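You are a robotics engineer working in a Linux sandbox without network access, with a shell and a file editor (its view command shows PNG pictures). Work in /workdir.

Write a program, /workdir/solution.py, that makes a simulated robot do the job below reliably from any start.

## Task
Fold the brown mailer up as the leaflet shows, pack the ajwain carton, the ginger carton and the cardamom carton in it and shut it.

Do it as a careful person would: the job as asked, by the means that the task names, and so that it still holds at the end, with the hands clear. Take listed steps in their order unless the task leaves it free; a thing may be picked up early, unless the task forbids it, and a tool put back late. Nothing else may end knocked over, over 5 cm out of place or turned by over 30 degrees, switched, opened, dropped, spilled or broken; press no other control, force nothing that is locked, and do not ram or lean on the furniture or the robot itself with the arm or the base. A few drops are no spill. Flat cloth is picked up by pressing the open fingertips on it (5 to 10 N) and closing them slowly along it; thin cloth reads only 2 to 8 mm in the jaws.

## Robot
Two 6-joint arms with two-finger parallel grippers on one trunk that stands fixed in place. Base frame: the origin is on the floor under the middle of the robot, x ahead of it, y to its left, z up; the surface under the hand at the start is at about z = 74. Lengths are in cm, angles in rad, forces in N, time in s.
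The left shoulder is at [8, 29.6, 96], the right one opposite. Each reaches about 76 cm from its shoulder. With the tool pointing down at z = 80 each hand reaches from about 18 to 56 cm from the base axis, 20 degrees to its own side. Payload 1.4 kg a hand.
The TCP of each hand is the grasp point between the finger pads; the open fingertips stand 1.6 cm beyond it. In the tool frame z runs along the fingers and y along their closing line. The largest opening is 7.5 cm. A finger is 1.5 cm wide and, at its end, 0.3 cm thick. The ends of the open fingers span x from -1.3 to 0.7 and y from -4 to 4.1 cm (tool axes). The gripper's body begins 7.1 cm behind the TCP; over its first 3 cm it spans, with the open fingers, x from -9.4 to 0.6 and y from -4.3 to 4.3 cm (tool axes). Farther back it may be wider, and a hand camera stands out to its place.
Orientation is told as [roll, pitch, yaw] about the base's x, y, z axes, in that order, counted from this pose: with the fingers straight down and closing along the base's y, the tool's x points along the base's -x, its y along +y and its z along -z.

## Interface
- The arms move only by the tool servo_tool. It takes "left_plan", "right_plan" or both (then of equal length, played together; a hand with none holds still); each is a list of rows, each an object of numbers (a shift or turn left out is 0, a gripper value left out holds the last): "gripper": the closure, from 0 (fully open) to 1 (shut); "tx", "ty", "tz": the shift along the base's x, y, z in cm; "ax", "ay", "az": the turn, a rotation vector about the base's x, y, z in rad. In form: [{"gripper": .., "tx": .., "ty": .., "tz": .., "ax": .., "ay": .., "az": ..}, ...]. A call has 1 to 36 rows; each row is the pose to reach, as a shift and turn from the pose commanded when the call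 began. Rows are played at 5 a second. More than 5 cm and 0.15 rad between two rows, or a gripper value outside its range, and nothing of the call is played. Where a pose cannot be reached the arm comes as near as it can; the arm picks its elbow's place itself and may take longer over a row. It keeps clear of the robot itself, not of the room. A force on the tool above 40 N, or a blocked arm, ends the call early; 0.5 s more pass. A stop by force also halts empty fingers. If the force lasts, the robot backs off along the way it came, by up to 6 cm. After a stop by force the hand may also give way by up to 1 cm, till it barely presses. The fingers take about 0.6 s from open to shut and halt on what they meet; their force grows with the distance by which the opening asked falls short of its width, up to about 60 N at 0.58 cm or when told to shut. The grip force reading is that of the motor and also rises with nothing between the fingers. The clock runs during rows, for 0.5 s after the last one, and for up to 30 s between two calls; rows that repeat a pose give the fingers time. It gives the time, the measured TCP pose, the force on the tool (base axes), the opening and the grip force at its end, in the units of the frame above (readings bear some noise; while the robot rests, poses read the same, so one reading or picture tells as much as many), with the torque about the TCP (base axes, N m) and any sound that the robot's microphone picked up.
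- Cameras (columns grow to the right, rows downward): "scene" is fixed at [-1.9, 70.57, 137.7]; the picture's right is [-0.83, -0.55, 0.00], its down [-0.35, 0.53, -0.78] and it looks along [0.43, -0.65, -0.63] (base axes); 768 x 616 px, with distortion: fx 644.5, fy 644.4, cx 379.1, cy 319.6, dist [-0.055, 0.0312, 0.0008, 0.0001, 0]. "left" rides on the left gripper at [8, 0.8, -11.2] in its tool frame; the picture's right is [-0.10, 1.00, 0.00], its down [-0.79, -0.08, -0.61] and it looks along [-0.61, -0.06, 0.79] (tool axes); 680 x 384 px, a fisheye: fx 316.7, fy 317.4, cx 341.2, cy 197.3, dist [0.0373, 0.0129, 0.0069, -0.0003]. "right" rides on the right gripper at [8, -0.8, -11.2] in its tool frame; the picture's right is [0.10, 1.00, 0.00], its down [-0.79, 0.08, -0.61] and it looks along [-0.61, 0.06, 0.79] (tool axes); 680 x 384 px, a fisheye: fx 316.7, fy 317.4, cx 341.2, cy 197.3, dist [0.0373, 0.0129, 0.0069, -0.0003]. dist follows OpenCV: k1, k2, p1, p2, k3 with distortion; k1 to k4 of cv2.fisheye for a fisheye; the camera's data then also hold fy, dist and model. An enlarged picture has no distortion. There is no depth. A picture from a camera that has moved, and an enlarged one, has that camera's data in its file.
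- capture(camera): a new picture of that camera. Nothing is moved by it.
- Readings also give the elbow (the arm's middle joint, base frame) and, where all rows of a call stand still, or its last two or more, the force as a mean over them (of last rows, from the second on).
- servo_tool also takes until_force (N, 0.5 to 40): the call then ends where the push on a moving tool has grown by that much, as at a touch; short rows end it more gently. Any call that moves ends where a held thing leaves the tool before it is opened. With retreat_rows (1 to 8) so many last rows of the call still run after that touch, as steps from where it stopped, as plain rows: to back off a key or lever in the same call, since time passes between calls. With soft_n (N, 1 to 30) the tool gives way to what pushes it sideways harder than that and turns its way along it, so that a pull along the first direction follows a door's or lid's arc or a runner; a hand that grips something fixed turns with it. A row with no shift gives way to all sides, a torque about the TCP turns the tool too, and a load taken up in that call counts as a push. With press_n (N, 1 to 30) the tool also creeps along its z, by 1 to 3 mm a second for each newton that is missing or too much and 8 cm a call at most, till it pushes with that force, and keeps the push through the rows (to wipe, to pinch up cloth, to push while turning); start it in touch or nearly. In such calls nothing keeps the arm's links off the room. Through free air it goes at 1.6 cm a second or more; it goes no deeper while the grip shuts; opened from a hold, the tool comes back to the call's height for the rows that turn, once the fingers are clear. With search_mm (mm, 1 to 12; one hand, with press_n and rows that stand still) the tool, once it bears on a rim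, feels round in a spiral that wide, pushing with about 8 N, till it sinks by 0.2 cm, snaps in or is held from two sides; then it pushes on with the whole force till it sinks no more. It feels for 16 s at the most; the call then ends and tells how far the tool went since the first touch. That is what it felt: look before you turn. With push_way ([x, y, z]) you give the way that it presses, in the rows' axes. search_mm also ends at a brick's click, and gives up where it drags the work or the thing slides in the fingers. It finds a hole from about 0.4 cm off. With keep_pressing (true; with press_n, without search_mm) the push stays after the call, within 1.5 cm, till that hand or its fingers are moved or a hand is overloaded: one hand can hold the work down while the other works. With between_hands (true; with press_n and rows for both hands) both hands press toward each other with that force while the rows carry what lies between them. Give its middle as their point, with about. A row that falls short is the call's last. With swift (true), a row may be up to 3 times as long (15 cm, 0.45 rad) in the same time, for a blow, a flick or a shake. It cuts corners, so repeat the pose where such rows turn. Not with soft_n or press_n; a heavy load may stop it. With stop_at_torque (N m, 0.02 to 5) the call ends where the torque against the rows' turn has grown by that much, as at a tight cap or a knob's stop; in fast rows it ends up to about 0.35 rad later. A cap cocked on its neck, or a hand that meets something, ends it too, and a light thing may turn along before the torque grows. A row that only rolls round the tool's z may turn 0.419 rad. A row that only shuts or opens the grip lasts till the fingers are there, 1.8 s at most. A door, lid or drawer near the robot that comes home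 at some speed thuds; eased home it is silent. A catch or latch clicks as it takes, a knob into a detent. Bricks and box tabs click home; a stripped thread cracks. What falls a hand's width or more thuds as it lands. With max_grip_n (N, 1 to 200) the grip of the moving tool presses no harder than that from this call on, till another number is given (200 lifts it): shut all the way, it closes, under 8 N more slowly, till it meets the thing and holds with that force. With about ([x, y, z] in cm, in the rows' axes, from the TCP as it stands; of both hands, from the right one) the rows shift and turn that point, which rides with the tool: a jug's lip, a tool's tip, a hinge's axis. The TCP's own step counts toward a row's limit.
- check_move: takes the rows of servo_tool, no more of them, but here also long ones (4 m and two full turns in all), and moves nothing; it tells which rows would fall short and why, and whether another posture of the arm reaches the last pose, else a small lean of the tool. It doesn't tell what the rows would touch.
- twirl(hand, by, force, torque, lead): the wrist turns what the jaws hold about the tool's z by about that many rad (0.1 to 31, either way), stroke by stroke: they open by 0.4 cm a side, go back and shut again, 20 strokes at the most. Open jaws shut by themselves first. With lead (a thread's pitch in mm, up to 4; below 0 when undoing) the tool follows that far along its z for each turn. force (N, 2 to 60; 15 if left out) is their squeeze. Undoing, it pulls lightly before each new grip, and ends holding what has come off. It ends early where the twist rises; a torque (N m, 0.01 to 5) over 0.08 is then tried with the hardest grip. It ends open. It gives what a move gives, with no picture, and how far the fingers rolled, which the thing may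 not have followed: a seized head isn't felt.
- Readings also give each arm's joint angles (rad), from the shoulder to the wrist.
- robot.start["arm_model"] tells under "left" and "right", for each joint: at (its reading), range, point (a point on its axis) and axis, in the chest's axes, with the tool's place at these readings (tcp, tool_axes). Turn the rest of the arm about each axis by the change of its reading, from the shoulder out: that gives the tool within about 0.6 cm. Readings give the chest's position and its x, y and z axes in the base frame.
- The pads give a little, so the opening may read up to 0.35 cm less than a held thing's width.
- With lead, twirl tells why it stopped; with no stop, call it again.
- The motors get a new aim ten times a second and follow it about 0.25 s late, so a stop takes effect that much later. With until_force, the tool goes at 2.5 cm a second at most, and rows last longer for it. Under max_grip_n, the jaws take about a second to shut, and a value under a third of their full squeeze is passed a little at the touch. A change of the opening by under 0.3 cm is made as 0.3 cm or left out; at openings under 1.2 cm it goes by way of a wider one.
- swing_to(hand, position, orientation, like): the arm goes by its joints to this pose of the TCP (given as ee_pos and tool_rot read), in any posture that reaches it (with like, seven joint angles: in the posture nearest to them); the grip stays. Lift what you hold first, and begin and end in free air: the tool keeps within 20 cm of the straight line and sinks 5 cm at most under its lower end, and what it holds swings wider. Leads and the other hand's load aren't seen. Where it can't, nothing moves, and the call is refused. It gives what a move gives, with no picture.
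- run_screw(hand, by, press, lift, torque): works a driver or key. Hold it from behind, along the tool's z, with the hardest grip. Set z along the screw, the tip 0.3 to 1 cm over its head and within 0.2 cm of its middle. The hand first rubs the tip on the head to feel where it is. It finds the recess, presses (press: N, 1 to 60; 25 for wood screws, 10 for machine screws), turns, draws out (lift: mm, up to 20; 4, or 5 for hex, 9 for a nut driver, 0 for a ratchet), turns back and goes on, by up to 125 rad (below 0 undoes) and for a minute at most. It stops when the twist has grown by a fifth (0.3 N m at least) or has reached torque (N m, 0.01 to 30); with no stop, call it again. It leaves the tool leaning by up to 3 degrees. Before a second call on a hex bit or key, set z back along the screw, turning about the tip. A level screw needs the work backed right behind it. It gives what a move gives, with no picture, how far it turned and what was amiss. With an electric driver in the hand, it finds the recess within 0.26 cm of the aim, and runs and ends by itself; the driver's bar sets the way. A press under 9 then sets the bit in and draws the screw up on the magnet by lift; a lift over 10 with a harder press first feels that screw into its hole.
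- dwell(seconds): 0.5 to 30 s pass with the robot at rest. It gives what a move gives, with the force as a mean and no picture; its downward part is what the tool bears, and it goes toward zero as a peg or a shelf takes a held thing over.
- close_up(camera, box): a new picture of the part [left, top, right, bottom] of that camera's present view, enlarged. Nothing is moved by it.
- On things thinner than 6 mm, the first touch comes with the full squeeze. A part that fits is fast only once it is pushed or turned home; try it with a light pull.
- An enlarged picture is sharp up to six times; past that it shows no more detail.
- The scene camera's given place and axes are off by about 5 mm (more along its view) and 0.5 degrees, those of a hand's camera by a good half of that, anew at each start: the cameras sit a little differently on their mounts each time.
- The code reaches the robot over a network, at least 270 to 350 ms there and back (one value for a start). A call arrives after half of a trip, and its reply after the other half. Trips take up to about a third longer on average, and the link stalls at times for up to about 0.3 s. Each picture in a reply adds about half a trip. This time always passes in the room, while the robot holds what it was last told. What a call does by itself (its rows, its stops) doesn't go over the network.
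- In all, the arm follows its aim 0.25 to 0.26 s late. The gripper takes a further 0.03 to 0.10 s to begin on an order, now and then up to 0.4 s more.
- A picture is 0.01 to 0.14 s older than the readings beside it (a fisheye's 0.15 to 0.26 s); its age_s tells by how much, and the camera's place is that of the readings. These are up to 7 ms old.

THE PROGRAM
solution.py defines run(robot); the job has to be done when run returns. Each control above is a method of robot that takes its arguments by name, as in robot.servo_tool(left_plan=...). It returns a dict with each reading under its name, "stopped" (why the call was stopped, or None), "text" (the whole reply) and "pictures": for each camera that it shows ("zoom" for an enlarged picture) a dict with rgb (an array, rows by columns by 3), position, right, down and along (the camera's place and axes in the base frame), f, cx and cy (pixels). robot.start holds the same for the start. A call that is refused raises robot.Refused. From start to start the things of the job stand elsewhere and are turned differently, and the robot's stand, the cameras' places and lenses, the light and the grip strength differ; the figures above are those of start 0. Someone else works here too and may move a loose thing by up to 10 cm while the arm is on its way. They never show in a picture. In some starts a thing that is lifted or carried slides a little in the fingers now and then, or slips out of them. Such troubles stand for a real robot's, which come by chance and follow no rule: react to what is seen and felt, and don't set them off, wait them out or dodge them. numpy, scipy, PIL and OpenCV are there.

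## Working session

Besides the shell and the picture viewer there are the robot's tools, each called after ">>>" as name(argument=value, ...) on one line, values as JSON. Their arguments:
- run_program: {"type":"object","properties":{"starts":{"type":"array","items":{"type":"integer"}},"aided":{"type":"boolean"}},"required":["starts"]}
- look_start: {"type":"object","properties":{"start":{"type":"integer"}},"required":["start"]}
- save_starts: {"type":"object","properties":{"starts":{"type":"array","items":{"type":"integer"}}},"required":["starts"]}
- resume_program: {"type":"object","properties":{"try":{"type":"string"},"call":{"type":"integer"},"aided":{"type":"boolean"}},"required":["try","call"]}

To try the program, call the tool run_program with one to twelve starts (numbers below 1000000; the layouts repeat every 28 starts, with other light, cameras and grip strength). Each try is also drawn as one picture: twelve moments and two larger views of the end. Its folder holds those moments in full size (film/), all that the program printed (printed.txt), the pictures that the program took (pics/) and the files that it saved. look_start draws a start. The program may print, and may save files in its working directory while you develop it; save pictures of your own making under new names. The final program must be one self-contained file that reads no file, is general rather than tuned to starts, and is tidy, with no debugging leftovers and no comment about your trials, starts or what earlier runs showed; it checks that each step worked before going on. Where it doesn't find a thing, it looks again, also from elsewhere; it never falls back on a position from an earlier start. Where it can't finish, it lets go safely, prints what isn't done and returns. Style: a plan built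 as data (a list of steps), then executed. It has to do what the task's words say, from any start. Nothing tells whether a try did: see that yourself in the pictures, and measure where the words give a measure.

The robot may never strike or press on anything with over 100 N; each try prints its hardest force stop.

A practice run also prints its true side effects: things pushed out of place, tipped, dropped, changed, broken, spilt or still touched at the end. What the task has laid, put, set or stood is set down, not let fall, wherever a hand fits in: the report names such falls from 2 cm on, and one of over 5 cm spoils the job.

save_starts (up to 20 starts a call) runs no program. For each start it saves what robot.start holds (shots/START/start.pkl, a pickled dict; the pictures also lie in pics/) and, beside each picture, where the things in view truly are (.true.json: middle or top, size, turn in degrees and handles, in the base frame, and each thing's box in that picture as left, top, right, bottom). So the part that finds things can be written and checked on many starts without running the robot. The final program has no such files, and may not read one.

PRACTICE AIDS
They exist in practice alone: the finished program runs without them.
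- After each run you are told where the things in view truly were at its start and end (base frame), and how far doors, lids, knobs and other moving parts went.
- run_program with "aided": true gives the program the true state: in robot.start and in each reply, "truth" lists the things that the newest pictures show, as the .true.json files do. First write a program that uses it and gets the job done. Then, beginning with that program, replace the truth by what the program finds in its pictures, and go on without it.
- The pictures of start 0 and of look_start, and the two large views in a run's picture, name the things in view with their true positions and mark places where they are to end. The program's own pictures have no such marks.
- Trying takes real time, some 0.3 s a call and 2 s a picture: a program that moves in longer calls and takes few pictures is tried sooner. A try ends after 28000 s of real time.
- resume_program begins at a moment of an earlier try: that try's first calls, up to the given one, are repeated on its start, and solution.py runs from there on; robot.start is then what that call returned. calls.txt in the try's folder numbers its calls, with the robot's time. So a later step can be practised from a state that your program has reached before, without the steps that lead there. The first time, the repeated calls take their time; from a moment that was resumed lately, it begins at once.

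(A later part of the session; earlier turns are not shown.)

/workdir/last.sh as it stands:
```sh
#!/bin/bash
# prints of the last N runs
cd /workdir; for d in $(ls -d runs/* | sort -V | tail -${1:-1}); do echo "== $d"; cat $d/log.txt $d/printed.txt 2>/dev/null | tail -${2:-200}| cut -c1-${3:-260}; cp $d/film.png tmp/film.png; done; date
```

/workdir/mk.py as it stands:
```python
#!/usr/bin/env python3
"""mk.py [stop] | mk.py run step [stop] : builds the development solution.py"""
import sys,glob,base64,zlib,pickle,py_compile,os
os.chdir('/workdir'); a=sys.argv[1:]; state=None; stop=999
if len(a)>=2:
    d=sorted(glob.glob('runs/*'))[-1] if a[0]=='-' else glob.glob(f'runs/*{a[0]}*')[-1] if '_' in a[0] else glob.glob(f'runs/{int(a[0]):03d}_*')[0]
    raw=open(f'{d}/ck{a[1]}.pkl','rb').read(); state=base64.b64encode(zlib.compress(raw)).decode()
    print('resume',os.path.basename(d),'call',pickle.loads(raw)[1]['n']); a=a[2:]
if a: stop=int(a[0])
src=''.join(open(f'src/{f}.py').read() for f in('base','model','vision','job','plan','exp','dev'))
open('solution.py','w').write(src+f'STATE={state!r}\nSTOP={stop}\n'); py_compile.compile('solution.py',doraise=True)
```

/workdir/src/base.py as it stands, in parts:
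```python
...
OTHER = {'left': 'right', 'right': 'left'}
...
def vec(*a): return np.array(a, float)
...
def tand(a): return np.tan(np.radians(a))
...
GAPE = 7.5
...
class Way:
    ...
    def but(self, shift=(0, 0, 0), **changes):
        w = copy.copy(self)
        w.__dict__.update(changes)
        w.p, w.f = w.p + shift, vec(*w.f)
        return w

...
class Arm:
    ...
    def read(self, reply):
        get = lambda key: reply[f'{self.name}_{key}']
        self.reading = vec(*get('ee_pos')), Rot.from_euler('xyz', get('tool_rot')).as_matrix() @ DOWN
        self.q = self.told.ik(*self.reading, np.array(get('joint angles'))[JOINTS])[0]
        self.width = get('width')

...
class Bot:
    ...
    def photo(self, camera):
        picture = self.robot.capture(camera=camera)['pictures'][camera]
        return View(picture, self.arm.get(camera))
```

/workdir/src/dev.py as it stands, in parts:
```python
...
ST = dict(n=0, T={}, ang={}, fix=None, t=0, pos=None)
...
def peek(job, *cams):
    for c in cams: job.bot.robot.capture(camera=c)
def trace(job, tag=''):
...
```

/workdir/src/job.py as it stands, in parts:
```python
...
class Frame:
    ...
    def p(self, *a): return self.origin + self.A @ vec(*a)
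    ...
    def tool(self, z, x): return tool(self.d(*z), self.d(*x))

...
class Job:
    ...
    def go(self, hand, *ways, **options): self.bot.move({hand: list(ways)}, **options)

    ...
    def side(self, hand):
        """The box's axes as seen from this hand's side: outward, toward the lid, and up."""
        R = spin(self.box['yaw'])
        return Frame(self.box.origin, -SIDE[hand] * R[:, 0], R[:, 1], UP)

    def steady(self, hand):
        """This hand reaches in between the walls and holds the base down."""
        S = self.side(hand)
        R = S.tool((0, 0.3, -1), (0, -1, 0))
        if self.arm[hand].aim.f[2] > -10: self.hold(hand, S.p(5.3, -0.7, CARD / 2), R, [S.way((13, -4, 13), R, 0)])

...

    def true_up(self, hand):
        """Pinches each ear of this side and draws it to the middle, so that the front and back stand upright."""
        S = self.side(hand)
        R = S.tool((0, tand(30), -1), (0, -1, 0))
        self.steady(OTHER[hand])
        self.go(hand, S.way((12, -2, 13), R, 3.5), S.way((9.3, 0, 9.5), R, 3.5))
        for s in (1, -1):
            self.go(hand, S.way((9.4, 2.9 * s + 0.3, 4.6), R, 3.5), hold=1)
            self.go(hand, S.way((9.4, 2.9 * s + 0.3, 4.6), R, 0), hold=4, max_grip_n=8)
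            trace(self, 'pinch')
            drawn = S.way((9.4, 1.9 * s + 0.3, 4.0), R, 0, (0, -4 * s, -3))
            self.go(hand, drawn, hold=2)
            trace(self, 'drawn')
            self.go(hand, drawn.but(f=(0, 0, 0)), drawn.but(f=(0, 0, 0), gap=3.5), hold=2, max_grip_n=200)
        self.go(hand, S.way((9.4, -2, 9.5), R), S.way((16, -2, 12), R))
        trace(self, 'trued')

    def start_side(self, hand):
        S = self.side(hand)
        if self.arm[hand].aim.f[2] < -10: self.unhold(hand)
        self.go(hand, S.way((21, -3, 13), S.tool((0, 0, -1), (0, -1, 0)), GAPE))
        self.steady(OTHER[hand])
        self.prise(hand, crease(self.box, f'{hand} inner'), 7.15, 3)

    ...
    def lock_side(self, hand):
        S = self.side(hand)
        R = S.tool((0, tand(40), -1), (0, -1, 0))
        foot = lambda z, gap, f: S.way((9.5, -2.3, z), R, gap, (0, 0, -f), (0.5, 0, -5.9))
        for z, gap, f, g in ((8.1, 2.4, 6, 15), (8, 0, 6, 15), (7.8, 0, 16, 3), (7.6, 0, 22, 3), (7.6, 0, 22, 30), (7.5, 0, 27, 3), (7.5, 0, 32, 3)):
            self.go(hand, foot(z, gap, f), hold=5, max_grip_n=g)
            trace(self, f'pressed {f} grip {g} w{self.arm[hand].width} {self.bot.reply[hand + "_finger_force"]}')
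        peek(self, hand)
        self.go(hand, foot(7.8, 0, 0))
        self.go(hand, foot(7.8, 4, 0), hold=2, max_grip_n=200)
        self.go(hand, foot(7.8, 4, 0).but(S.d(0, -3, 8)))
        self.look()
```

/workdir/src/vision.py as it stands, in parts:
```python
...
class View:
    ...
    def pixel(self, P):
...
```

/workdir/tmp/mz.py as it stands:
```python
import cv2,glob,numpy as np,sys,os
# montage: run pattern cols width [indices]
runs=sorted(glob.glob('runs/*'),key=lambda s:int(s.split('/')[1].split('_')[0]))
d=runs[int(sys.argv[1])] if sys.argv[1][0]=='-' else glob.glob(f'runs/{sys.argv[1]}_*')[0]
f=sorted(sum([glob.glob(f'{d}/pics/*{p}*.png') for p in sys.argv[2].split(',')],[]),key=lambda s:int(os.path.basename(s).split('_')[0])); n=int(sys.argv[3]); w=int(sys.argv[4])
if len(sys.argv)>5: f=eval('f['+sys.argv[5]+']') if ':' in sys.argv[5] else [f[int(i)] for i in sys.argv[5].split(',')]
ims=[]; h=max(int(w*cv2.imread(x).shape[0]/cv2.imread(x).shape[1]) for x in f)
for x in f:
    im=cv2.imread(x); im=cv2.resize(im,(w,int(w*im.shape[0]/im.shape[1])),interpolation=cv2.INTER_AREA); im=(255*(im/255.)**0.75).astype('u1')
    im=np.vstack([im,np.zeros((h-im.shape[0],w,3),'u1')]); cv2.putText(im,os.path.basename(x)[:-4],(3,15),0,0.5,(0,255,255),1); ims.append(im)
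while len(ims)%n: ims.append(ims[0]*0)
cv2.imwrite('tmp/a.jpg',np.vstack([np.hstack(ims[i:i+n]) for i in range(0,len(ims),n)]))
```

```bash
cd /workdir; python3 - <<'E'
s=open('src/job.py').read()
a=s.index("    def true_up"); b=s.index("    def start_side")
s=s[:a]+'''    def true_up(self, hand):
        """Nudges the back and the front in from outside, till they stand upright."""
        S = self.side(hand)
        R = S.tool((-1, 0, -0.85), (0, -0.1, 1))
        self.steady(OTHER[hand])
        self.go(hand, S.way((20, -2, 12), R, 0))
        for s in (1, -1):
            way = lambda u, v, z, f=0: S.way((u, v * s, z), R, 0, (0, -f * s, 0))
            self.go(hand, way(19, 4, 6), way(17, 9, 4.5), way(8, 8.8, 4))
            self.go(hand, way(8, 7.2, 4), way(8, 6.2, 4, 3), step=1, hold=2)
            trace(self, 'nudged')
            self.go(hand, way(8, 8.5, 4), way(17, 9, 4.5))
        self.go(hand, S.way((20, -3, 13), R))
        trace(self, 'trued')

'''+s[b:]
s=s.replace("((8.1, 2.4, 6, 15), (8, 0, 6, 15), (7.8, 0, 16, 3), (7.6, 0, 22, 3), (7.6, 0, 22, 30), (7.5, 0, 27, 3), (7.5, 0, 32, 3))",
 "((8.1, 2.4, 6, 200), (7.9, 1.3, 10, 200), (7.7, 1.3, 20, 200), (7.6, 1.3, 26, 200), (7.6, 0, 26, 200), (7.5, 1.3, 26, 200), (7.5, 0, 26, 200))")
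open('src/job.py','w').write(s)
E
./mk.py 51 10
```

```text
resume 051_start23 call 131
```

>>> resume_program(try="051_start23", call=131, aided=true)

```text
start 23: the program ran to its end; ended at 414 s after 31 calls; force stops 0; side effects: mailer is still touched; picture: runs/062_start23/film.png
truly, at the start (base frame, cm): brown mailer middle [43.7, -6.1, 74.1], turned -81.0 degrees; ajwain carton middle [53.4, 18.2, 74.8], turned 136.0 degrees; brown mailer inside top [44.1, -6.0, 74.3], turned -81.0 degrees; ginger carton middle [44.7, 37.7, 74.8], turned 56.0 degrees; cardamom carton middle [42.5, -41.9, 74.8], turned -119.0 degrees; brown mailer left front ear middle [32.7, 4.3, 74.1], turned to -0.0 degrees (shut 90.0, open 0.0); brown mailer left inner wall middle [40.3, 15.1, 74.1], turned to 0.0 degrees (shut 90.0, open 0.0); brown mailer left wall top middle [40.9, 11.2, 74.1], turned to 0.0 degrees (shut 90.0, open 0.0); brown mailer left outer wall middle [41.6, 7.3, 74.1], turned to -0.0 degrees (shut 90.0, open 0.0); brown mailer front wall middle [34.6, -7.6, 74.1], turned to 0.0 degrees (shut 90.0, open 0.0); brown mailer right front ear middle [36.6, -19.4, 74.1], turned to -0.0 degrees (shut 90.0, open 0.0); brown mailer right outer wall middle [45.9, -19.4, 74.1], turned to -0.0 degrees (shut 90.0, open 0.0); brown mailer left back ear middle [50.8, 7.3, 74.1], turned to 0.0 degrees (shut 90.0, open 0.0); brown mailer right wall top middle [46.6, -23.3, 74.1], turned to 0.0 degrees (shut 90.0, open 0.0); brown mailer right inner wall middle [47.2, -27.2, 74.1], turned to 0.0 degrees (shut 90.0, open 0.0); brown mailer back wall middle [52.9, -4.6, 74.1], turned to -0.0 degrees (shut 90.0, open 0.0)
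truly, at the end (base frame, cm): brown mailer middle [40.7, 0.2, 74.1], turned -90.0 degrees; ajwain carton middle [48.7, 29.3, 74.8], turned 79.0 degrees; ginger carton middle [44.7, 37.7, 74.8], turned 56.0 degrees; cardamom carton middle [42.5, -41.9, 74.8], turned -119.0 degrees; brown mailer left inner wall middle [40.7, 11.1, 81.4], turned to 76.6 degrees (shut 90.0, open 0.0); brown mailer right front ear middle [37.7, -9.3, 77.6], turned to 91.0 degrees (shut 90.0, open 0.0); brown mailer right back ear middle [43.8, -9.3, 77.6], turned to 88.6 degrees (shut 90.0, open 0.0); brown mailer front wall middle [35.1, 0.2, 77.8], turned to 91.1 degrees (shut 90.0, open 0.0); brown mailer left wall top middle [40.7, 14.6, 80.2], turned to 38.6 degrees (shut 90.0, open 0.0); brown mailer left front ear middle [37.6, 9.7, 77.6], turned to 89.4 degrees (shut 90.0, open 0.0); brown mailer right outer wall middle [40.8, -13.3, 74.2], turned to 0.1 degrees (shut 90.0, open 0.0); brown mailer left outer wall middle [40.7, 12.3, 77.0], turned to 51.4 degrees (shut 90.0, open 0.0); brown mailer left back ear middle [43.7, 9.7, 77.6], turned to 89.2 degrees (shut 90.0, open 0.0); brown mailer back wall middle [46.3, 0.2, 77.8], turned to 91.1 degrees (shut 90.0, open 0.0); brown mailer left lid wing middle [47.8, 11.6, 86.6], turned to 0.5 degrees (shut 90.0, open 0.0); brown mailer right wall top middle [40.8, -17.3, 74.2], turned to 0.1 degrees (shut 90.0, open 0.0)
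truly, parts that move: brown mailer left front ear turns from 90 (shut) to 0 (open) degrees: -0 at the start, -0 to 93.9 on the way, 89.4 at the end; brown mailer left inner wall turns from 90 (shut) to 0 (open) degrees: 0 at the start, 0 to 136.5 on the way, 76.6 at the end; brown mailer left wall top turns from 90 (shut) to 0 (open) degrees: 0 at the start, -0.7 to 71.1 on the way, 38.6 at the end; brown mailer left outer wall turns from 90 (shut) to 0 (open) degrees: -0 at the start, -0 to 90.4 on the way, 51.4 at the end; brown mailer front wall turns from 90 (shut) to 0 (open) degrees: 0 at the start, 0 to 92.4 on the way, 91.1 at the end; brown mailer right front ear turns from 90 (shut) to 0 (open) degrees: -0 at the start, -0 to 91 on the way, 91 at the end; brown mailer right outer wall turns from 90 (shut) to 0 (open) degrees: -0 at the start, -0 to 0.1 on the way, 0.1 at the end; brown mailer left back ear turns from 90 (shut) to 0 (open) degrees: 0 at the start, 0 to 90.1 on the way, 89.2 at the end
```

```bash
cd /workdir; ./last.sh 1 36
```

```text
== runs/062_start23
[10] roll_side ['left'] call 131 t=345
  nudged B=92 Lid=-20 |l -8.1,6.3,3.6 e-0.1,0.1,-0.4 P-0,-4,0 |r 5.2,-1.0,0.5 e-0.1,-0.3,0.1 P0,0,-23
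  nudged F=92 Lid=-19 |l -8.0,-6.2,4.0 e0.0,0.0,0 P-1,3,1
  trued |l -19.9,-2.9,12.9 e0.1,0.1,-0.1 P-0,-0,0
  under li=16 |l -23.5,2.5,0.1 e0.4,-0.3,-0.2 P1,-0,0
  up lo=87 lt=8 li=27 |l -7.7,2.8,13.6 e0.1,0.0,0.0 P2,1,-1
  caged F=91 lo=88 lt=13 li=110 |l -4.6,3.1,5.4 e0.1,0.3,0.2 P0,0,-0
   lo=90 lt=12 li=131 |l -5.9,3.3,3.9 e0.2,0.5,0.5 P0,0,-1
   lfe=90 lt=20 li=136 |l -7.4,3.5,3.5 e0.1,0.7,0.9 P1,2,-4
  end
[11] lock_side ['left'] call 148 t=388
  pressed 6 grip 200 w2.41 1.7 lt=27 li=133 |l -8.9,-1.9,8.5 e0.6,0.4,0.4 P-1,-0,-7
STOP stopped in row 7 (left hand): the held thing left the tool; the commanded pose is now the measured one
  pressed 10 grip 200 w1.25 1.9 M0,0.1 y0 lt=53 li=122 |l -9.3,-2.0,7.7 e0.2,0.3,-0.2 P-1,-2,-7
  pressed 20 grip 200 w1.22 0.4 lt=56 li=120
  pressed 26 grip 200 w1.22 0.0 lt=69 li=108 |l -9.4,-2.2,7.2 e0.1,0.1,-0.4 P-1,-3,-23
  pressed 26 grip 200 w0.82 50.8 li=111 |l -9.5,-2.1,7.4 e0.0,0.2,-0.2 P-1,-2,-24 w0.82
  pressed 26 grip 200 w1.42 19.4 lt=71 li=104
  pressed 26 grip 200 w0.86 33.7 lt=69 li=111
  look {'x': 40.3, 'y': 0.2, 'yaw': -89.7}
  end M0.0,0.0 y0 lo=51 lt=39 li=77 |l -9.5,-5.8,15.4 e0.0,-0.4,-0.4 P-0,1,0
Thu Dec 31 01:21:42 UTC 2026
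```

```bash
cd /workdir; python3 - <<'E'
import json,glob
for f in glob.glob('shots/10/pics/*scene*.true.json')[:1]:
    d=json.load(open(f)); d=d if isinstance(d,list) else d.get('things',d)
    for t in d:
        if 'left' in t['name'] or t['name']=='brown mailer': print({k:v for k,v in t.items() if k not in('box',)})
s=open('src/job.py').read()
a=s.index("        for z, gap, f, g in"); b=s.index("        peek(self, hand)\n        self.go(hand, foot(7.8, 0, 0))")
s=s[:a]+'''        o = OTHER[hand]; O = self.side(o)
        for z, gap, f in ((8.1, 2.4, 6), (7.9, 1.3, 10), (7.7, 0, 10), (7.6, 1.3, 26), (7.6, 0, 26), (7.5, 1.25, 33), (7.5, 0, 33)):
            self.go(hand, foot(z, gap, f), hold=5)
            trace(self, f'pressed {f} w{self.arm[hand].width} {self.bot.reply[hand + "_finger_force"]} {-vec(*self.bot.reply[hand + "_contact_force"])}')
            if z == 7.7:
                out = lambda u, z, tilt: O.way((u, -0.7, z), O.tool((-tand(tilt), 0.3, -1), (0, -1, 0)), 0)
                self.go(o, self.arm[o].aim.but(f=(0, 0, 0)), out(6, 2, 4), out(7.5, 6, 12), out(11, 11, 30), O.way((5, -1, 9.5), O.tool((-1, 0, -0.4), (0, -0.05, 1)), GAPE), hold=2)
            if z <= 7.7:
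                c = self.bot.photo(o).pixel(S.p(9, 0, 1))
                self.bot.robot.close_up(camera=o, box=[int(x) for x in (c[0] - 80, c[1] - 30, c[0] + 80, c[1] + 30)])
'''+s[b:]
open('src/job.py','w').write(s)
E
./mk.py 62 11
```

```text
{'name': 'brown mailer', 'centre': [39.7, -3.9, 74.1], 'size': [19.6, 11.3, 0.3], 'yaw': -90.0, 'tilt': 0, 'foot_top_z': [74.0, 74.3]}
{'name': 'brown mailer left front ear', 'centre': [30.4, 8.1, 74.1], 'handles': [[30.8, 10.0, 74.1]], 'moves': 'turns', 'axis': [1.0, 0.01, 0.0], 'pivot': [30.2, 5.6, 74.1], 'now': -0.0, 'shut_open': [90.0, 0.0]}
{'name': 'brown mailer left inner wall', 'centre': [39.6, 17.5, 74.1], 'handles': [[39.5, 20.4, 74.1]], 'moves': 'turns', 'axis': [1.0, 0.01, 0.0], 'pivot': [39.6, 13.9, 74.1], 'now': 0.0, 'shut_open': [90.0, 0.0]}
{'name': 'brown mailer left wall top', 'centre': [39.6, 13.6, 74.1], 'moves': 'turns', 'axis': [1.0, 0.01, 0.0], 'pivot': [39.6, 13.3, 74.1], 'now': 0.0, 'shut_open': [90.0, 0.0]}
{'name': 'brown mailer left outer wall', 'centre': [39.6, 9.6, 74.1], 'moves': 'turns', 'axis': [1.0, 0.01, 0.0], 'pivot': [39.6, 6.0, 74.1], 'now': -0.0, 'shut_open': [90.0, 0.0]}
resume 062_start23 call 148
```

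>>> resume_program(try="062_start23", call=148, aided=true)

```text
start 23: the program ran to its end; ended at 426 s after 25 calls; force stops 0; side effects: mailer left side is still touched; mailer left inner is still touched; mailer right front ear is still touched; picture: runs/063_start23/film.png
truly, at the start (base frame, cm): brown mailer middle [43.7, -6.1, 74.1], turned -81.0 degrees; ajwain carton middle [53.4, 18.2, 74.8], turned 136.0 degrees; brown mailer inside top [44.1, -6.0, 74.3], turned -81.0 degrees; ginger carton middle [44.7, 37.7, 74.8], turned 56.0 degrees; cardamom carton middle [42.5, -41.9, 74.8], turned -119.0 degrees; brown mailer left front ear middle [32.7, 4.3, 74.1], turned to -0.0 degrees (shut 90.0, open 0.0); brown mailer left inner wall middle [40.3, 15.1, 74.1], turned to 0.0 degrees (shut 90.0, open 0.0); brown mailer left wall top middle [40.9, 11.2, 74.1], turned to 0.0 degrees (shut 90.0, open 0.0); brown mailer left outer wall middle [41.6, 7.3, 74.1], turned to -0.0 degrees (shut 90.0, open 0.0); brown mailer front wall middle [34.6, -7.6, 74.1], turned to 0.0 degrees (shut 90.0, open 0.0); brown mailer right front ear middle [36.6, -19.4, 74.1], turned to -0.0 degrees (shut 90.0, open 0.0); brown mailer right outer wall middle [45.9, -19.4, 74.1], turned to -0.0 degrees (shut 90.0, open 0.0); brown mailer left back ear middle [50.8, 7.3, 74.1], turned to 0.0 degrees (shut 90.0, open 0.0); brown mailer right wall top middle [46.6, -23.3, 74.1], turned to 0.0 degrees (shut 90.0, open 0.0); brown mailer right inner wall middle [47.2, -27.2, 74.1], turned to 0.0 degrees (shut 90.0, open 0.0); brown mailer back wall middle [52.9, -4.6, 74.1], turned to -0.0 degrees (shut 90.0, open 0.0)
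truly, at the end (base frame, cm): brown mailer middle [38.1, 2.8, 76.6], turned -84.0 degrees; ajwain carton middle [48.7, 29.3, 74.8], turned 79.0 degrees; brown mailer inside top [38.5, 2.8, 76.7], turned -84.0 degrees; ginger carton middle [44.7, 37.7, 74.8], turned 56.0 degrees; cardamom carton middle [42.5, -41.9, 74.8], turned -119.0 degrees; brown mailer left inner wall middle [37.5, 8.6, 83.6], turned to 89.5 degrees (shut 90.0, open 0.0); brown mailer left wall top middle [37.3, 11.1, 86.1], turned to 43.4 degrees (shut 90.0, open 0.0); brown mailer left outer wall middle [37.2, 11.9, 82.3], turned to 85.1 degrees (shut 90.0, open 0.0); brown mailer left front ear middle [34.2, 11.0, 82.0], turned to 89.7 degrees (shut 90.0, open 0.0); brown mailer right back ear middle [42.1, -6.9, 77.9], turned to 88.4 degrees (shut 90.0, open 0.0); brown mailer right front ear middle [36.0, -7.4, 77.9], turned to 90.8 degrees (shut 90.0, open 0.0); brown mailer left lid wing middle [44.4, 11.9, 91.2], turned to 0.5 degrees (shut 90.0, open 0.0); brown mailer right lid wing middle [46.7, -10.2, 86.3], turned to -1.3 degrees (shut 90.0, open 0.0); brown mailer back wall middle [43.7, 2.6, 80.2], turned to 90.5 degrees (shut 90.0, open 0.0); brown mailer right outer wall middle [39.4, -10.4, 74.3], turned to 9.9 degrees (shut 90.0, open 0.0); brown mailer lid middle [45.5, 0.8, 88.8], turned to -18.0 degrees (shut 90.0, open 0.0)
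truly, parts that move: brown mailer left front ear turns from 90 (shut) to 0 (open) degrees: -0 at the start, -0 to 93.9 on the way, 89.7 at the end; brown mailer left inner wall turns from 90 (shut) to 0 (open) degrees: 0 at the start, 0 to 136.5 on the way, 89.5 at the end; brown mailer left wall top turns from 90 (shut) to 0 (open) degrees: 0 at the start, -0.7 to 70.2 on the way, 43.4 at the end; brown mailer left outer wall turns from 90 (shut) to 0 (open) degrees: -0 at the start, -0 to 90.4 on the way, 85.1 at the end; brown mailer front wall turns from 90 (shut) to 0 (open) degrees: 0 at the start, 0 to 92.4 on the way, 90.8 at the end; brown mailer right front ear turns from 90 (shut) to 0 (open) degrees: -0 at the start, -0 to 94.3 on the way, 90.8 at the end; brown mailer right outer wall turns from 90 (shut) to 0 (open) degrees: -0 at the start, -0 to 9.9 on the way, 9.9 at the end; brown mailer left back ear turns from 90 (shut) to 0 (open) degrees: 0 at the start, 0 to 90.1 on the way, 89.4 at the end
```

```bash
cd /workdir; ./last.sh 1 36; python3 tmp/mz.py -1 zoom 2 700
```

```text
== runs/063_start23
[11] lock_side ['left'] call 148 t=388
  pressed 6 w2.41 1.7 [-0.7  2.  -5.5] lt=27 li=133 |l -8.9,-1.9,8.5 e0.6,0.4,0.4 P-1,0,-8
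STOP stopped in row 7 (left hand): the held thing left the tool; the commanded pose is now the measured one
  pressed 10 w1.25 1.8 [-0.8  0.6 -4.8] M0,0.1 y0 lt=54 li=122 |l -9.3,-2.0,7.7 e0.2,0.3,-0.2 P-1,-3,-7
  pressed 10 w0.86 29.1 [-1.4  0.2 -5.5] lt=58
  pressed 26 w1.35 0.0 [ -1.1   1.  -26.5] M-0.2,-0.1 y-1 lt=70 li=106 rfe=94 |l -9.4,-2.3,7.1 e0.1,0,-0.5 P-1,-2,-24 |r 5.4,-1.3,9.5 e0.4,-0.3,0 P-1,-2,-3
  pressed 26 w0.86 51.5 [  1.8  -1.8 -24.8] lt=69 li=111 |l -9.5,-2.2,7.4 e0.0,0.1,-0.2 P-1,-2,-25 w0.86 |r 5.4,-1.4,9.5 e0.4,-0.4,0 P-1,-2,-4
  pressed 33 w1.29 0.5 [ -1.4   0.8 -31.9] M-0.2,-0.2 y-1 li=109 rfe=92 |l -9.4,-2.3,7.1 e0.1,0,-0.4 P-1,-2,-31 |r 5.2,-1.6,9.5 e0.2,-0.6,0 P0,-2,-4
  pressed 33 w0.86 51.3 [ -0.8  -1.2 -31. ] li=112
  look {'x': 37.7, 'y': 2.7, 'yaw': -83.7}
  end M0.0,0.0 y0 tilt12 B=90 lo=85 lt=43 li=90 rfe=91 ro=10 |l -7.5,-2.6,15.1 e-0.4,-0.6,-0.7 P-0,0,2
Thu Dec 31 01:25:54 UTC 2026
```

View /workdir/tmp/a.jpg

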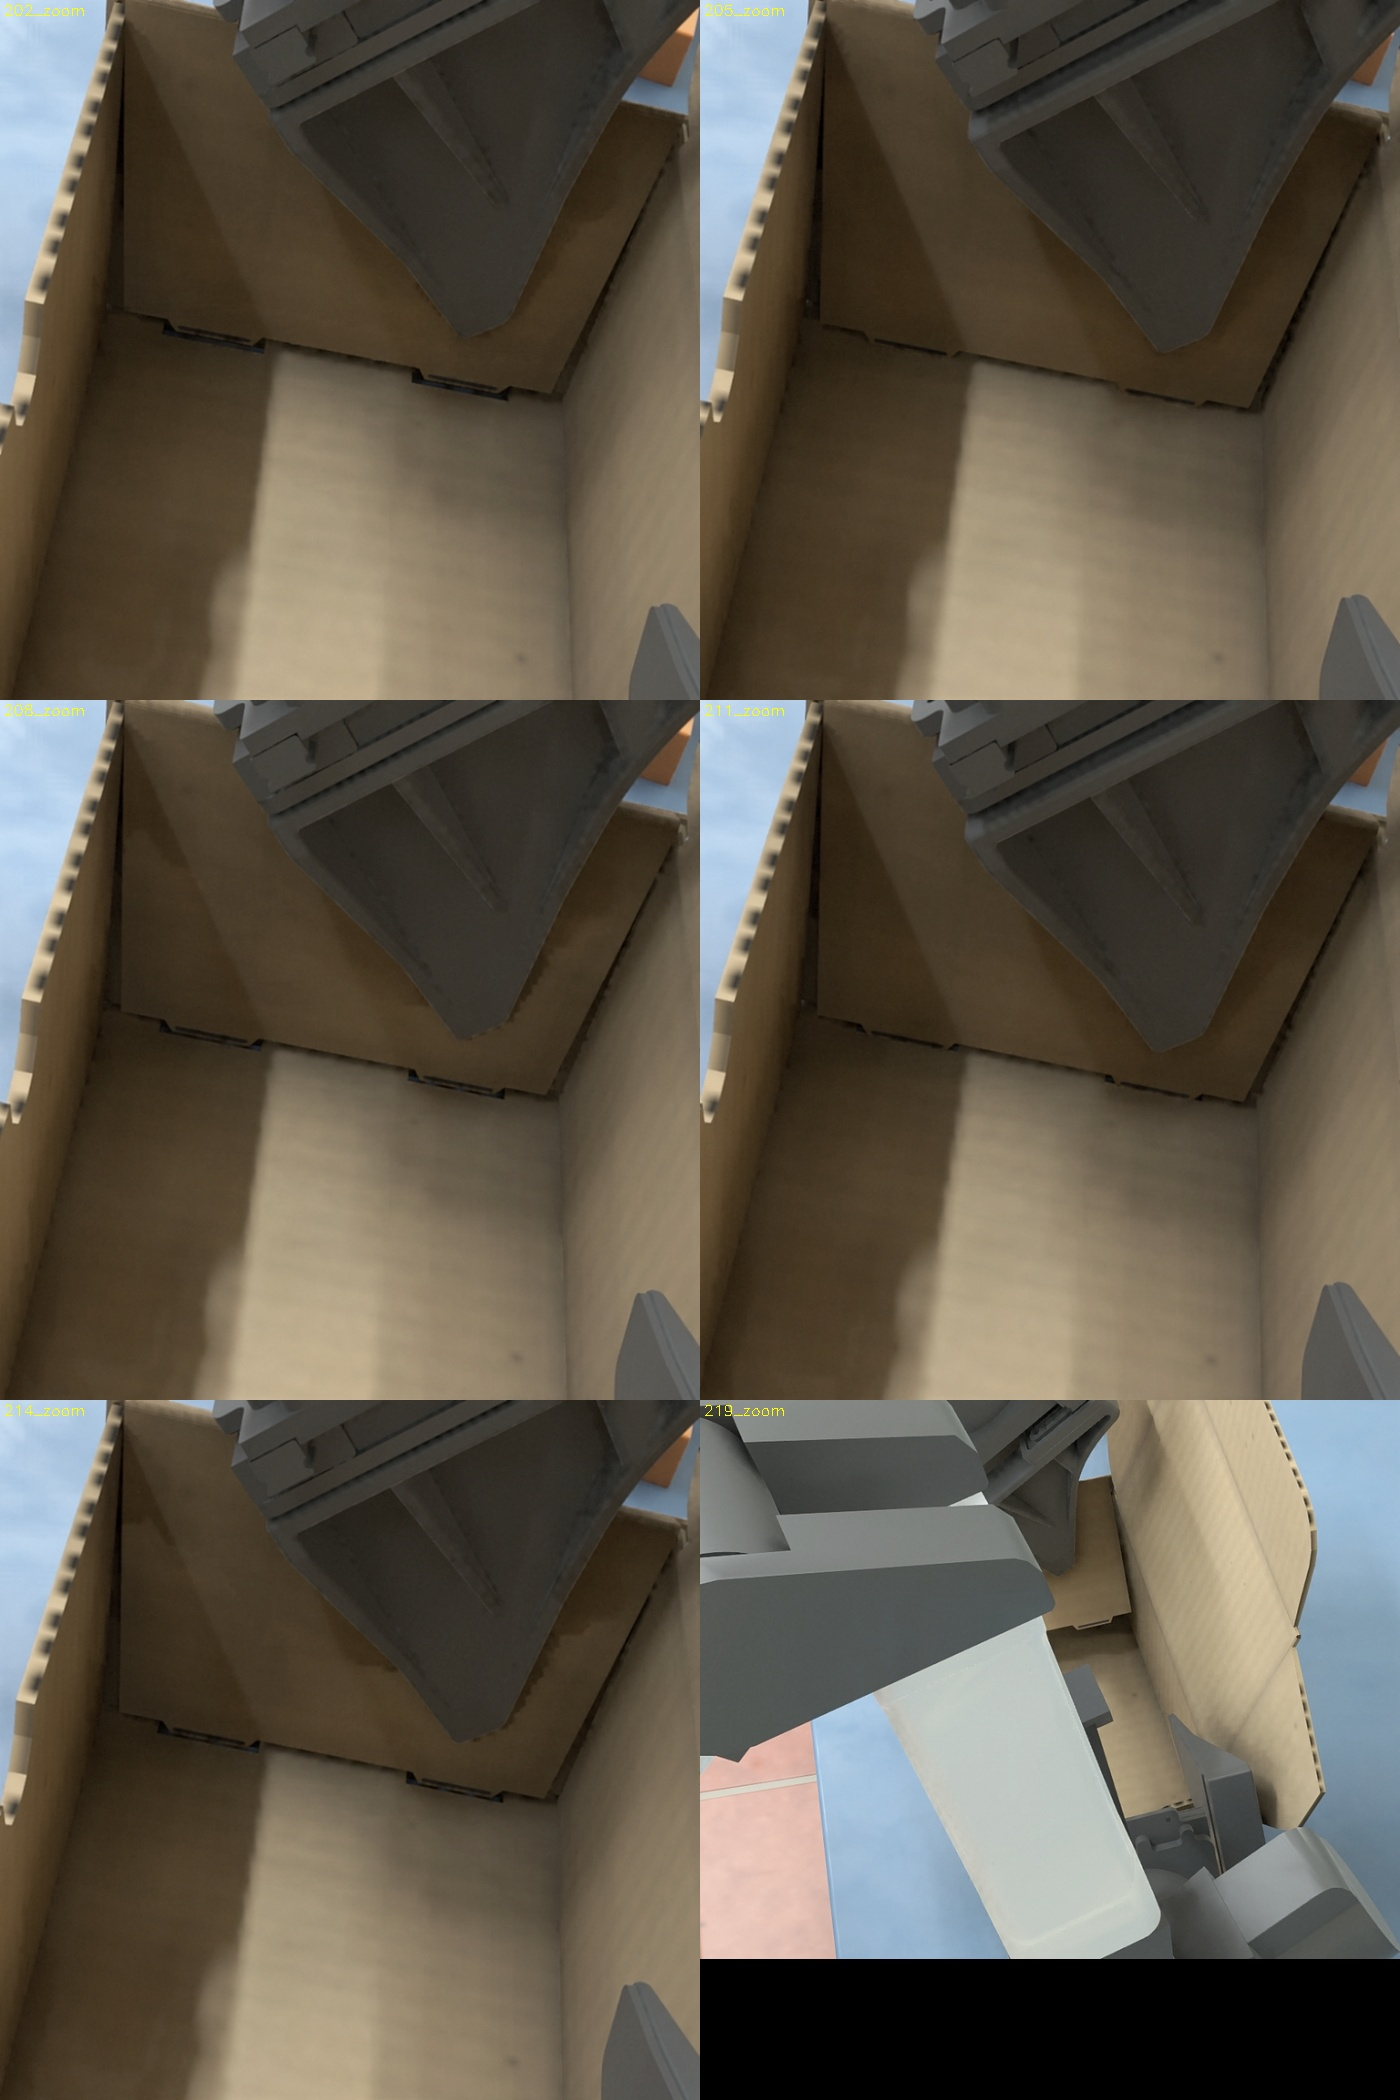

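```bash
cd /workdir; python3 - <<'E'
s=open('src/job.py').read()
a=s.index("        o = OTHER[hand]; O = self.side(o)"); b=s.index("        peek(self, hand)\n        self.go(hand, foot(7.8, 0, 0))")
s=s[:a]+'''        for z, gap, f in ((8.1, 3, 6), (7.7, 3, 20), (7.5, 3, 28), (7.5, 3, 28), (7.5, 2, 28), (7.5, 1.3, 28), (7.5, 1.0, 30), (7.5, 1.4, 30), (7.5, .9, 30), (7.5, 1.4, 30), (7.5, .8, 30), (7.5, 1.4, 30), (7.5, .7, 30)):
            self.go(hand, foot(z, gap, f), hold=7)
            trace(self, f'pressed {f} {gap} w{self.arm[hand].width} {self.bot.reply[hand + "_finger_force"]} t{ST["T"]["brown mailer left wall top"]["now"]} i{ST["T"]["brown mailer left inner wall"]["now"]} o{ST["T"]["brown mailer left outer wall"]["now"]}')
'''+s[b:]
open('src/job.py','w').write(s)
E
./mk.py 62 11
```

```text
resume 062_start23 call 148
```

>>> resume_program(try="062_start23", call=148, aided=true)

```text
start 23: the program ran to its end; ended at 433 s after 20 calls; force stops 0; side effects: mailer is still touched; picture: runs/064_start23/film.png
truly, at the start (base frame, cm): brown mailer middle [43.7, -6.1, 74.1], turned -81.0 degrees; ajwain carton middle [53.4, 18.2, 74.8], turned 136.0 degrees; brown mailer inside top [44.1, -6.0, 74.3], turned -81.0 degrees; ginger carton middle [44.7, 37.7, 74.8], turned 56.0 degrees; cardamom carton middle [42.5, -41.9, 74.8], turned -119.0 degrees; brown mailer left front ear middle [32.7, 4.3, 74.1], turned to -0.0 degrees (shut 90.0, open 0.0); brown mailer left inner wall middle [40.3, 15.1, 74.1], turned to 0.0 degrees (shut 90.0, open 0.0); brown mailer left wall top middle [40.9, 11.2, 74.1], turned to 0.0 degrees (shut 90.0, open 0.0); brown mailer left outer wall middle [41.6, 7.3, 74.1], turned to -0.0 degrees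 (shut 90.0, open 0.0); brown mailer front wall middle [34.6, -7.6, 74.1], turned to 0.0 degrees (shut 90.0, open 0.0); brown mailer right front ear middle [36.6, -19.4, 74.1], turned to -0.0 degrees (shut 90.0, open 0.0); brown mailer right outer wall middle [45.9, -19.4, 74.1], turned to -0.0 degrees (shut 90.0, open 0.0); brown mailer left back ear middle [50.8, 7.3, 74.1], turned to 0.0 degrees (shut 90.0, open 0.0); brown mailer right wall top middle [46.6, -23.3, 74.1], turned to 0.0 degrees (shut 90.0, open 0.0); brown mailer right inner wall middle [47.2, -27.2, 74.1], turned to 0.0 degrees (shut 90.0, open 0.0); brown mailer back wall middle [52.9, -4.6, 74.1], turned to -0.0 degrees (shut 90.0, open 0.0)
truly, at the end (base frame, cm): brown mailer middle [40.8, 0.2, 74.1], turned -90.0 degrees; ajwain carton middle [48.7, 29.3, 74.8], turned 79.0 degrees; ginger carton middle [44.7, 37.7, 74.8], turned 56.0 degrees; cardamom carton middle [42.5, -41.9, 74.8], turned -119.0 degrees; brown mailer left inner wall middle [40.9, 11.0, 81.3], turned to 78.6 degrees (shut 90.0, open 0.0); brown mailer right front ear middle [37.7, -9.3, 77.6], turned to 91.0 degrees (shut 90.0, open 0.0); brown mailer right back ear middle [43.8, -9.4, 77.6], turned to 88.6 degrees (shut 90.0, open 0.0); brown mailer left wall top middle [40.9, 14.5, 80.2], turned to 37.2 degrees (shut 90.0, open 0.0); brown mailer left front ear middle [37.8, 9.7, 77.6], turned to 89.4 degrees (shut 90.0, open 0.0); brown mailer front wall middle [35.2, 0.2, 77.8], turned to 91.1 degrees (shut 90.0, open 0.0); brown mailer left outer wall middle [40.9, 12.3, 77.0], turned to 51.5 degrees (shut 90.0, open 0.0); brown mailer right outer wall middle [40.7, -13.3, 74.2], turned to 0.2 degrees (shut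 90.0, open 0.0); brown mailer left back ear middle [43.9, 9.7, 77.6], turned to 89.2 degrees (shut 90.0, open 0.0); brown mailer back wall middle [46.4, 0.1, 77.8], turned to 91.1 degrees (shut 90.0, open 0.0); brown mailer left lid wing middle [48.0, 11.5, 86.6], turned to 0.5 degrees (shut 90.0, open 0.0); brown mailer right wall top middle [40.7, -17.3, 74.2], turned to 0.1 degrees (shut 90.0, open 0.0)
truly, parts that move: brown mailer left front ear turns from 90 (shut) to 0 (open) degrees: -0 at the start, -0 to 90.1 on the way, 89.4 at the end; brown mailer left inner wall turns from 90 (shut) to 0 (open) degrees: 0 at the start, 0 to 136.6 on the way, 78.6 at the end; brown mailer left wall top turns from 90 (shut) to 0 (open) degrees: 0 at the start, 0 to 69.9 on the way, 37.2 at the end; brown mailer left outer wall turns from 90 (shut) to 0 (open) degrees: -0 at the start, -0 to 90.4 on the way, 51.5 at the end; brown mailer front wall turns from 90 (shut) to 0 (open) degrees: 0 at the start, 0 to 91.3 on the way, 91.1 at the end; brown mailer right front ear turns from 90 (shut) to 0 (open) degrees: -0 at the start, -0 to 91 on the way, 91 at the end; brown mailer right outer wall turns from 90 (shut) to 0 (open) degrees: -0 at the start, -0 to 0.2 on the way, 0.2 at the end; brown mailer left back ear turns from 90 (shut) to 0 (open) degrees: 0 at the start, 0 to 89.2 on the way, 89.2 at the end
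```

```bash
cd /workdir; ./last.sh 1 36
```

```text
== runs/064_start23
[11] lock_side ['left'] call 148 t=388
  pressed 6 3 w2.97 0.5 t19.6 i136.6 o90.4 |l -8.8,-2.1,8.2 e0.7,0.2,0.1 P-2,-2,-4
  pressed 20 3 w2.97 1.0 t22.7 i135.2 o90.4 lt=23 li=135
  pressed 28 3 w2.97 0.1 t23.4 i134.7 o90.3 |l -8.9,-2.5,7.4 e0.6,-0.2,-0.1 P-2,-0,-27
  pressed 28 3 w2.97 0.0 t23.4 i134.7 o90.3
STOP stopped in row 6 (left hand): the held thing left the tool; the commanded pose is now the measured one
  pressed 28 2 w1.95 0.1 t57.8 i111.8 o89.7 M0,0.2 y0 lt=58 li=112 |l -9.1,-2.3,7.1 e0.4,0,-0.4 P-1,-1,-27
  pressed 28 1.3 w1.29 0.7 t69.9 i106.4 o89.7 lt=70 li=106 |l -9.4,-2.3,7.0 e0.1,0.0,-0.5 P-1,-2,-25
  pressed 30 1.0 w1.12 10.0 t69.5 i108.1 o89.8 li=108
  pressed 30 1.4 w1.42 0.0 t69.7 i108.0 o89.8
  pressed 30 0.9 w1.06 11.3 t69.4 i109.0 o89.9 li=109
  pressed 30 1.4 w1.42 0.0 t69.6 i108.9 o89.8
  pressed 30 0.8 w0.89 19.5 t69.6 i110.4 o90.0 li=110
  pressed 30 1.4 w1.39 0.1 t69.9 i106.4 o89.7 li=106
  pressed 30 0.7 w0.89 20.6 t69.6 i110.5 o90.0 li=110
  look {'x': 40.4, 'y': 0.2, 'yaw': -89.7}
  end M0.0,0.0 y0 lo=52 lt=37 li=79 |l -9.8,-6.1,14.8 e-0.3,-0.6,-1.0 P-1,-0,5
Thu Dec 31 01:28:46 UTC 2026
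```

```bash
cd /workdir; python3 -c "
import cv2,numpy as np
out=[]
for n in ('202','205','208','211'):
    im=cv2.imread(f'runs/063_start23/pics/{n}_zoom.png'); h,w=im.shape[:2]; print(h,w)
    c=im[int(h*.40):int(h*.54),int(w*.12):int(w*.44)]
    c=cv2.resize(c,(700,306),interpolation=cv2.INTER_CUBIC); out.append(np.clip(255*(c/110.)**0.7,0,255).astype('u1'))
cv2.imwrite('tmp/a.jpg',np.vstack([np.hstack(out[:2]),np.hstack(out[2:])]))"
```

```text
680 680
680 680
680 680
680 680
```

View /workdir/tmp/a.jpg

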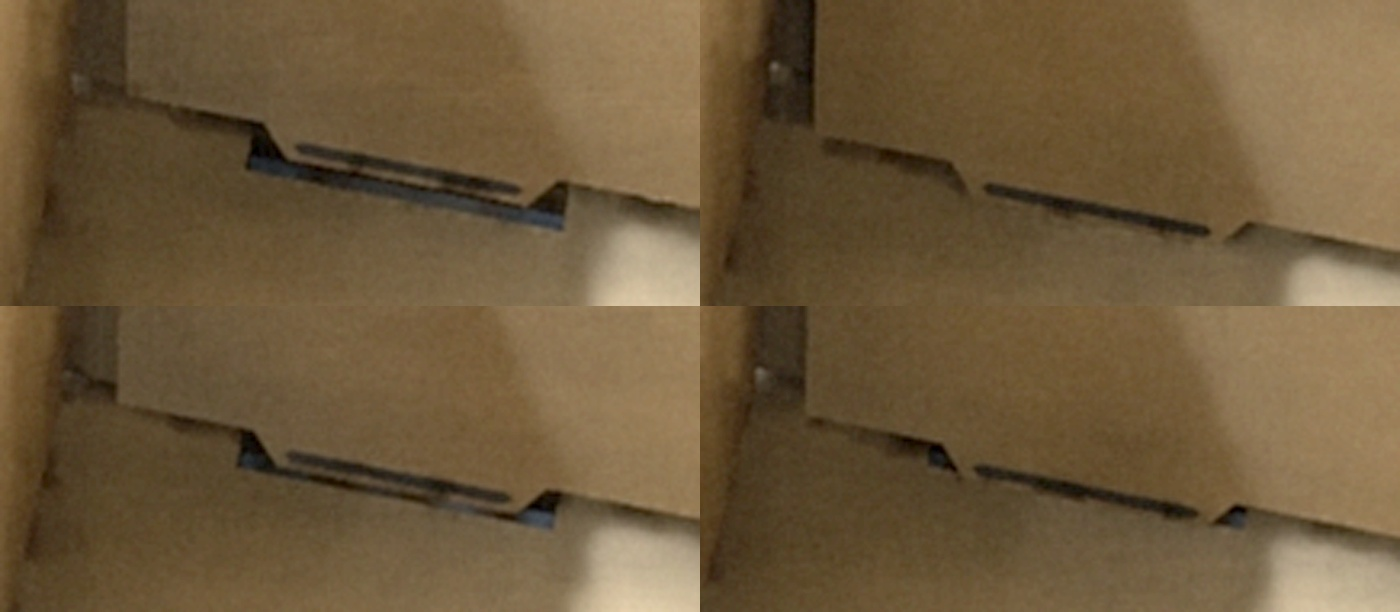

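```bash
cd /workdir; python3 - <<'E'
s=open('src/job.py').read()
a=s.index("        R = S.tool((0, tand(40), -1), (0, -1, 0))\n        foot"); b=s.index("        peek(self, hand)\n        self.go(hand, foot(7.8, 0, 0))")
s=s[:a]+'''        R = lambda tilt: S.tool((tand(tilt), tand(40), -1), (0, -1, 0))
        def foot(z, gap, f, tilt=0):
            return S.way((9.5, -2.3, z), R(tilt), gap, (0, 0, -f), (0.5, np.sign(R(0)[:, 1] @ S.d(1, 0, 0)) * max(0, gap / 2 - .5) * (tilt > 0), -5.9))
        o = OTHER[hand]; O = self.side(o)
        self.go(hand, foot(8.1, 2.4, 6), foot(7.9, 1.3, 10), hold=4)
        out = lambda u, z, tilt: O.way((u, -0.7, z), O.tool((-tand(tilt), 0.3, -1), (0, -1, 0)), 0)
        self.go(o, self.arm[o].aim.but(f=(0, 0, 0)), out(6, 2, 4), out(7.5, 6, 12), out(11, 11, 30), out(22, 13, 30))
        for z, gap, f, tilt in ((7.6, 1.3, 26, 0), (7.5, .9, 26, 0), (7.5, 1.6, 26, 6), (7.5, 1.2, 26, 6), (7.5, 2.2, 26, 12), (7.5, 1.7, 26, 12), (7.5, 2.8, 26, 18), (7.5, 2.2, 26, 18), (7.5, 1.8, 26, 18)):
            self.go(hand, foot(z, gap, f, tilt), hold=7)
            trace(self, f'pressed {f} {gap} {tilt} w{self.arm[hand].width} {self.bot.reply[hand + "_finger_force"]} t{ST["T"]["brown mailer left wall top"]["now"]} i{ST["T"]["brown mailer left inner wall"]["now"]} o{ST["T"]["brown mailer left outer wall"]["now"]}')
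'''+s[b:]
open('src/job.py','w').write(s)
E
./mk.py 62 11
```

```text
resume 062_start23 call 148
```

>>> resume_program(try="062_start23", call=148, aided=true)

```text
start 23: the program ran to its end; ended at 428 s after 18 calls; force stops 0; side effects: none; picture: runs/065_start23/film.png
truly, at the start (base frame, cm): brown mailer middle [43.7, -6.1, 74.1], turned -81.0 degrees; ajwain carton middle [53.4, 18.2, 74.8], turned 136.0 degrees; brown mailer inside top [44.1, -6.0, 74.3], turned -81.0 degrees; ginger carton middle [44.7, 37.7, 74.8], turned 56.0 degrees; cardamom carton middle [42.5, -41.9, 74.8], turned -119.0 degrees; brown mailer left front ear middle [32.7, 4.3, 74.1], turned to -0.0 degrees (shut 90.0, open 0.0); brown mailer left inner wall middle [40.3, 15.1, 74.1], turned to 0.0 degrees (shut 90.0, open 0.0); brown mailer left wall top middle [40.9, 11.2, 74.1], turned to 0.0 degrees (shut 90.0, open 0.0); brown mailer left outer wall middle [41.6, 7.3, 74.1], turned to -0.0 degrees (shut 90.0, open 0.0); brown mailer front wall middle [34.6, -7.6, 74.1], turned to 0.0 degrees (shut 90.0, open 0.0); brown mailer right front ear middle [36.6, -19.4, 74.1], turned to -0.0 degrees (shut 90.0, open 0.0); brown mailer right outer wall middle [45.9, -19.4, 74.1], turned to -0.0 degrees (shut 90.0, open 0.0); brown mailer left back ear middle [50.8, 7.3, 74.1], turned to 0.0 degrees (shut 90.0, open 0.0); brown mailer right wall top middle [46.6, -23.3, 74.1], turned to 0.0 degrees (shut 90.0, open 0.0); brown mailer right inner wall middle [47.2, -27.2, 74.1], turned to 0.0 degrees (shut 90.0, open 0.0); brown mailer back wall middle [52.9, -4.6, 74.1], turned to -0.0 degrees (shut 90.0, open 0.0)
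truly, at the end (base frame, cm): brown mailer middle [38.1, -0.8, 74.1], turned -89.0 degrees; ajwain carton middle [48.7, 29.3, 74.8], turned 79.0 degrees; brown mailer inside top [38.5, -0.8, 74.3], turned -89.0 degrees; ginger carton middle [44.7, 37.7, 74.8], turned 56.0 degrees; cardamom carton middle [42.5, -41.9, 74.8], turned -119.0 degrees; brown mailer left inner wall middle [38.0, 10.0, 81.4], turned to 75.0 degrees (shut 90.0, open 0.0); brown mailer left lid wing middle [45.3, 10.7, 86.6], turned to 0.5 degrees (shut 90.0, open 0.0); brown mailer left wall top middle [38.0, 13.5, 80.2], turned to 39.5 degrees (shut 90.0, open 0.0); brown mailer left back ear middle [41.2, 8.7, 77.7], turned to 89.5 degrees (shut 90.0, open 0.0); brown mailer left outer wall middle [38.0, 11.3, 77.0], turned to 51.4 degrees (shut 90.0, open 0.0); brown mailer left front ear middle [35.0, 8.6, 77.6], turned to 89.7 degrees (shut 90.0, open 0.0); brown mailer lid middle [45.5, -0.7, 86.7], turned to -17.9 degrees (shut 90.0, open 0.0); brown mailer right lid wing middle [45.7, -12.2, 86.6], turned to -1.3 degrees (shut 90.0, open 0.0); brown mailer right inner wall middle [38.4, -22.2, 74.4], turned to 1.1 degrees (shut 90.0, open 0.0); brown mailer back wall middle [43.8, -0.8, 77.8], turned to 89.8 degrees (shut 90.0, open 0.0); brown mailer right wall top middle [38.4, -18.3, 74.2], turned to 1.1 degrees (shut 90.0, open 0.0)
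truly, parts that move: brown mailer left front ear turns from 90 (shut) to 0 (open) degrees: -0 at the start, -0 to 90.1 on the way, 89.7 at the end; brown mailer left inner wall turns from 90 (shut) to 0 (open) degrees: 0 at the start, 0 to 136.5 on the way, 75 at the end; brown mailer left wall top turns from 90 (shut) to 0 (open) degrees: 0 at the start, 0 to 70.7 on the way, 39.5 at the end; brown mailer left outer wall turns from 90 (shut) to 0 (open) degrees: -0 at the start, -0 to 90.4 on the way, 51.4 at the end; brown mailer front wall turns from 90 (shut) to 0 (open) degrees: 0 at the start, 0 to 91.3 on the way, 91.1 at the end; brown mailer right front ear turns from 90 (shut) to 0 (open) degrees: -0 at the start, -0 to 91 on the way, 91 at the end; brown mailer right outer wall turns from 90 (shut) to 0 (open) degrees: -0 at the start, -0 to 0.5 on the way, 0 at the end; brown mailer left back ear turns from 90 (shut) to 0 (open) degrees: 0 at the start, 0 to 89.5 on the way, 89.5 at the end
```

```bash
cd /workdir; ./last.sh 1 36
```

```text
== runs/065_start23
[11] lock_side ['left'] call 148 t=388
STOP stopped in row 7 (left hand): the held thing left the tool; the commanded pose is now the measured one
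  pressed 26 1.3 0 w1.42 0.1 t70.7 i105.0 o89.7 M0.1,0.1 y0 lt=71 li=105 |l -9.3,-2.4,7.0 e0.2,-0.1,-0.6 P-2,-3,-22 |r 22.4,-1.3,12.2 e0.4,-0.6,-0.8 P-1,0,-0
  pressed 26 0.9 0 w1.02 9.6 t69.3 i109.3 o89.9 lt=69 li=109 |l -9.3,-2.4,7.3 e0.2,-0.1,-0.2 P-1,-1,-24
  pressed 26 1.6 6 w1.68 3.4 t69.3 i109.3 o89.9 |l -9.4,-2.5,7.1 e0.1,-0.2,-0.4 P-1,-1,-23 |r 22.4,-1.2,12.2 e0.4,-0.5,-0.8 P-1,0,-0
  pressed 26 1.2 6 w1.29 5.9 t69.3 i109.6 o89.9 M0,0.2 y0 |l -9.2,-2.3,7.4 e0.3,0,-0.1 P-2,-1,-22 |r 22.4,-1.2,12.3 e0.4,-0.5,-0.7 P-1,0,-0
  pressed 26 2.2 12 w2.24 2.7 t69.5 i109.3 o89.9 M0.1,0.1 y0 |l -9.2,-2.4,7.1 e0.3,-0.1,-0.4 P-1,-1,-24 |r 22.4,-1.2,12.3 e0.4,-0.5,-0.7 P-1,0,-0
  pressed 26 1.7 12 w1.78 9.9 t69.3 i110.7 o90.0 M0.1,0.2 y0 li=111 |l -9.1,-2.3,7.4 e0.4,0.0,-0.1 P-1,-1,-24 |r 22.4,-1.2,12.3 e0.4,-0.5,-0.7 P-1,0,-0
  pressed 26 2.8 18 w3.0 11.0 t70.5 i104.8 o89.7 lt=70 li=105 |l -9.0,-2.2,7.2 e0.5,0.1,-0.3 P-1,-1,-24 w3.0
  pressed 26 2.2 18 w2.28 6.3 t68.7 i111.2 o90.0 M0.2,0.2 y0 lt=69 li=111 |l -9.0,-2.2,7.4 e0.5,0.1,-0.1 P-1,-1,-21
  pressed 26 1.8 18 w2.11 20.7 t68.3 i111.7 o90.1
  look {'x': 37.7, 'y': -0.9, 'yaw': -88.7}
  end M0.0,0.0 y0 B=90 Lid=-18 lo=65 lt=39 li=76 rt=1 ri=1 |l -10.5,-2.9,15.7 e0.1,-0.3,-0.1 P-0,2,-0
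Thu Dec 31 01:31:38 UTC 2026
```

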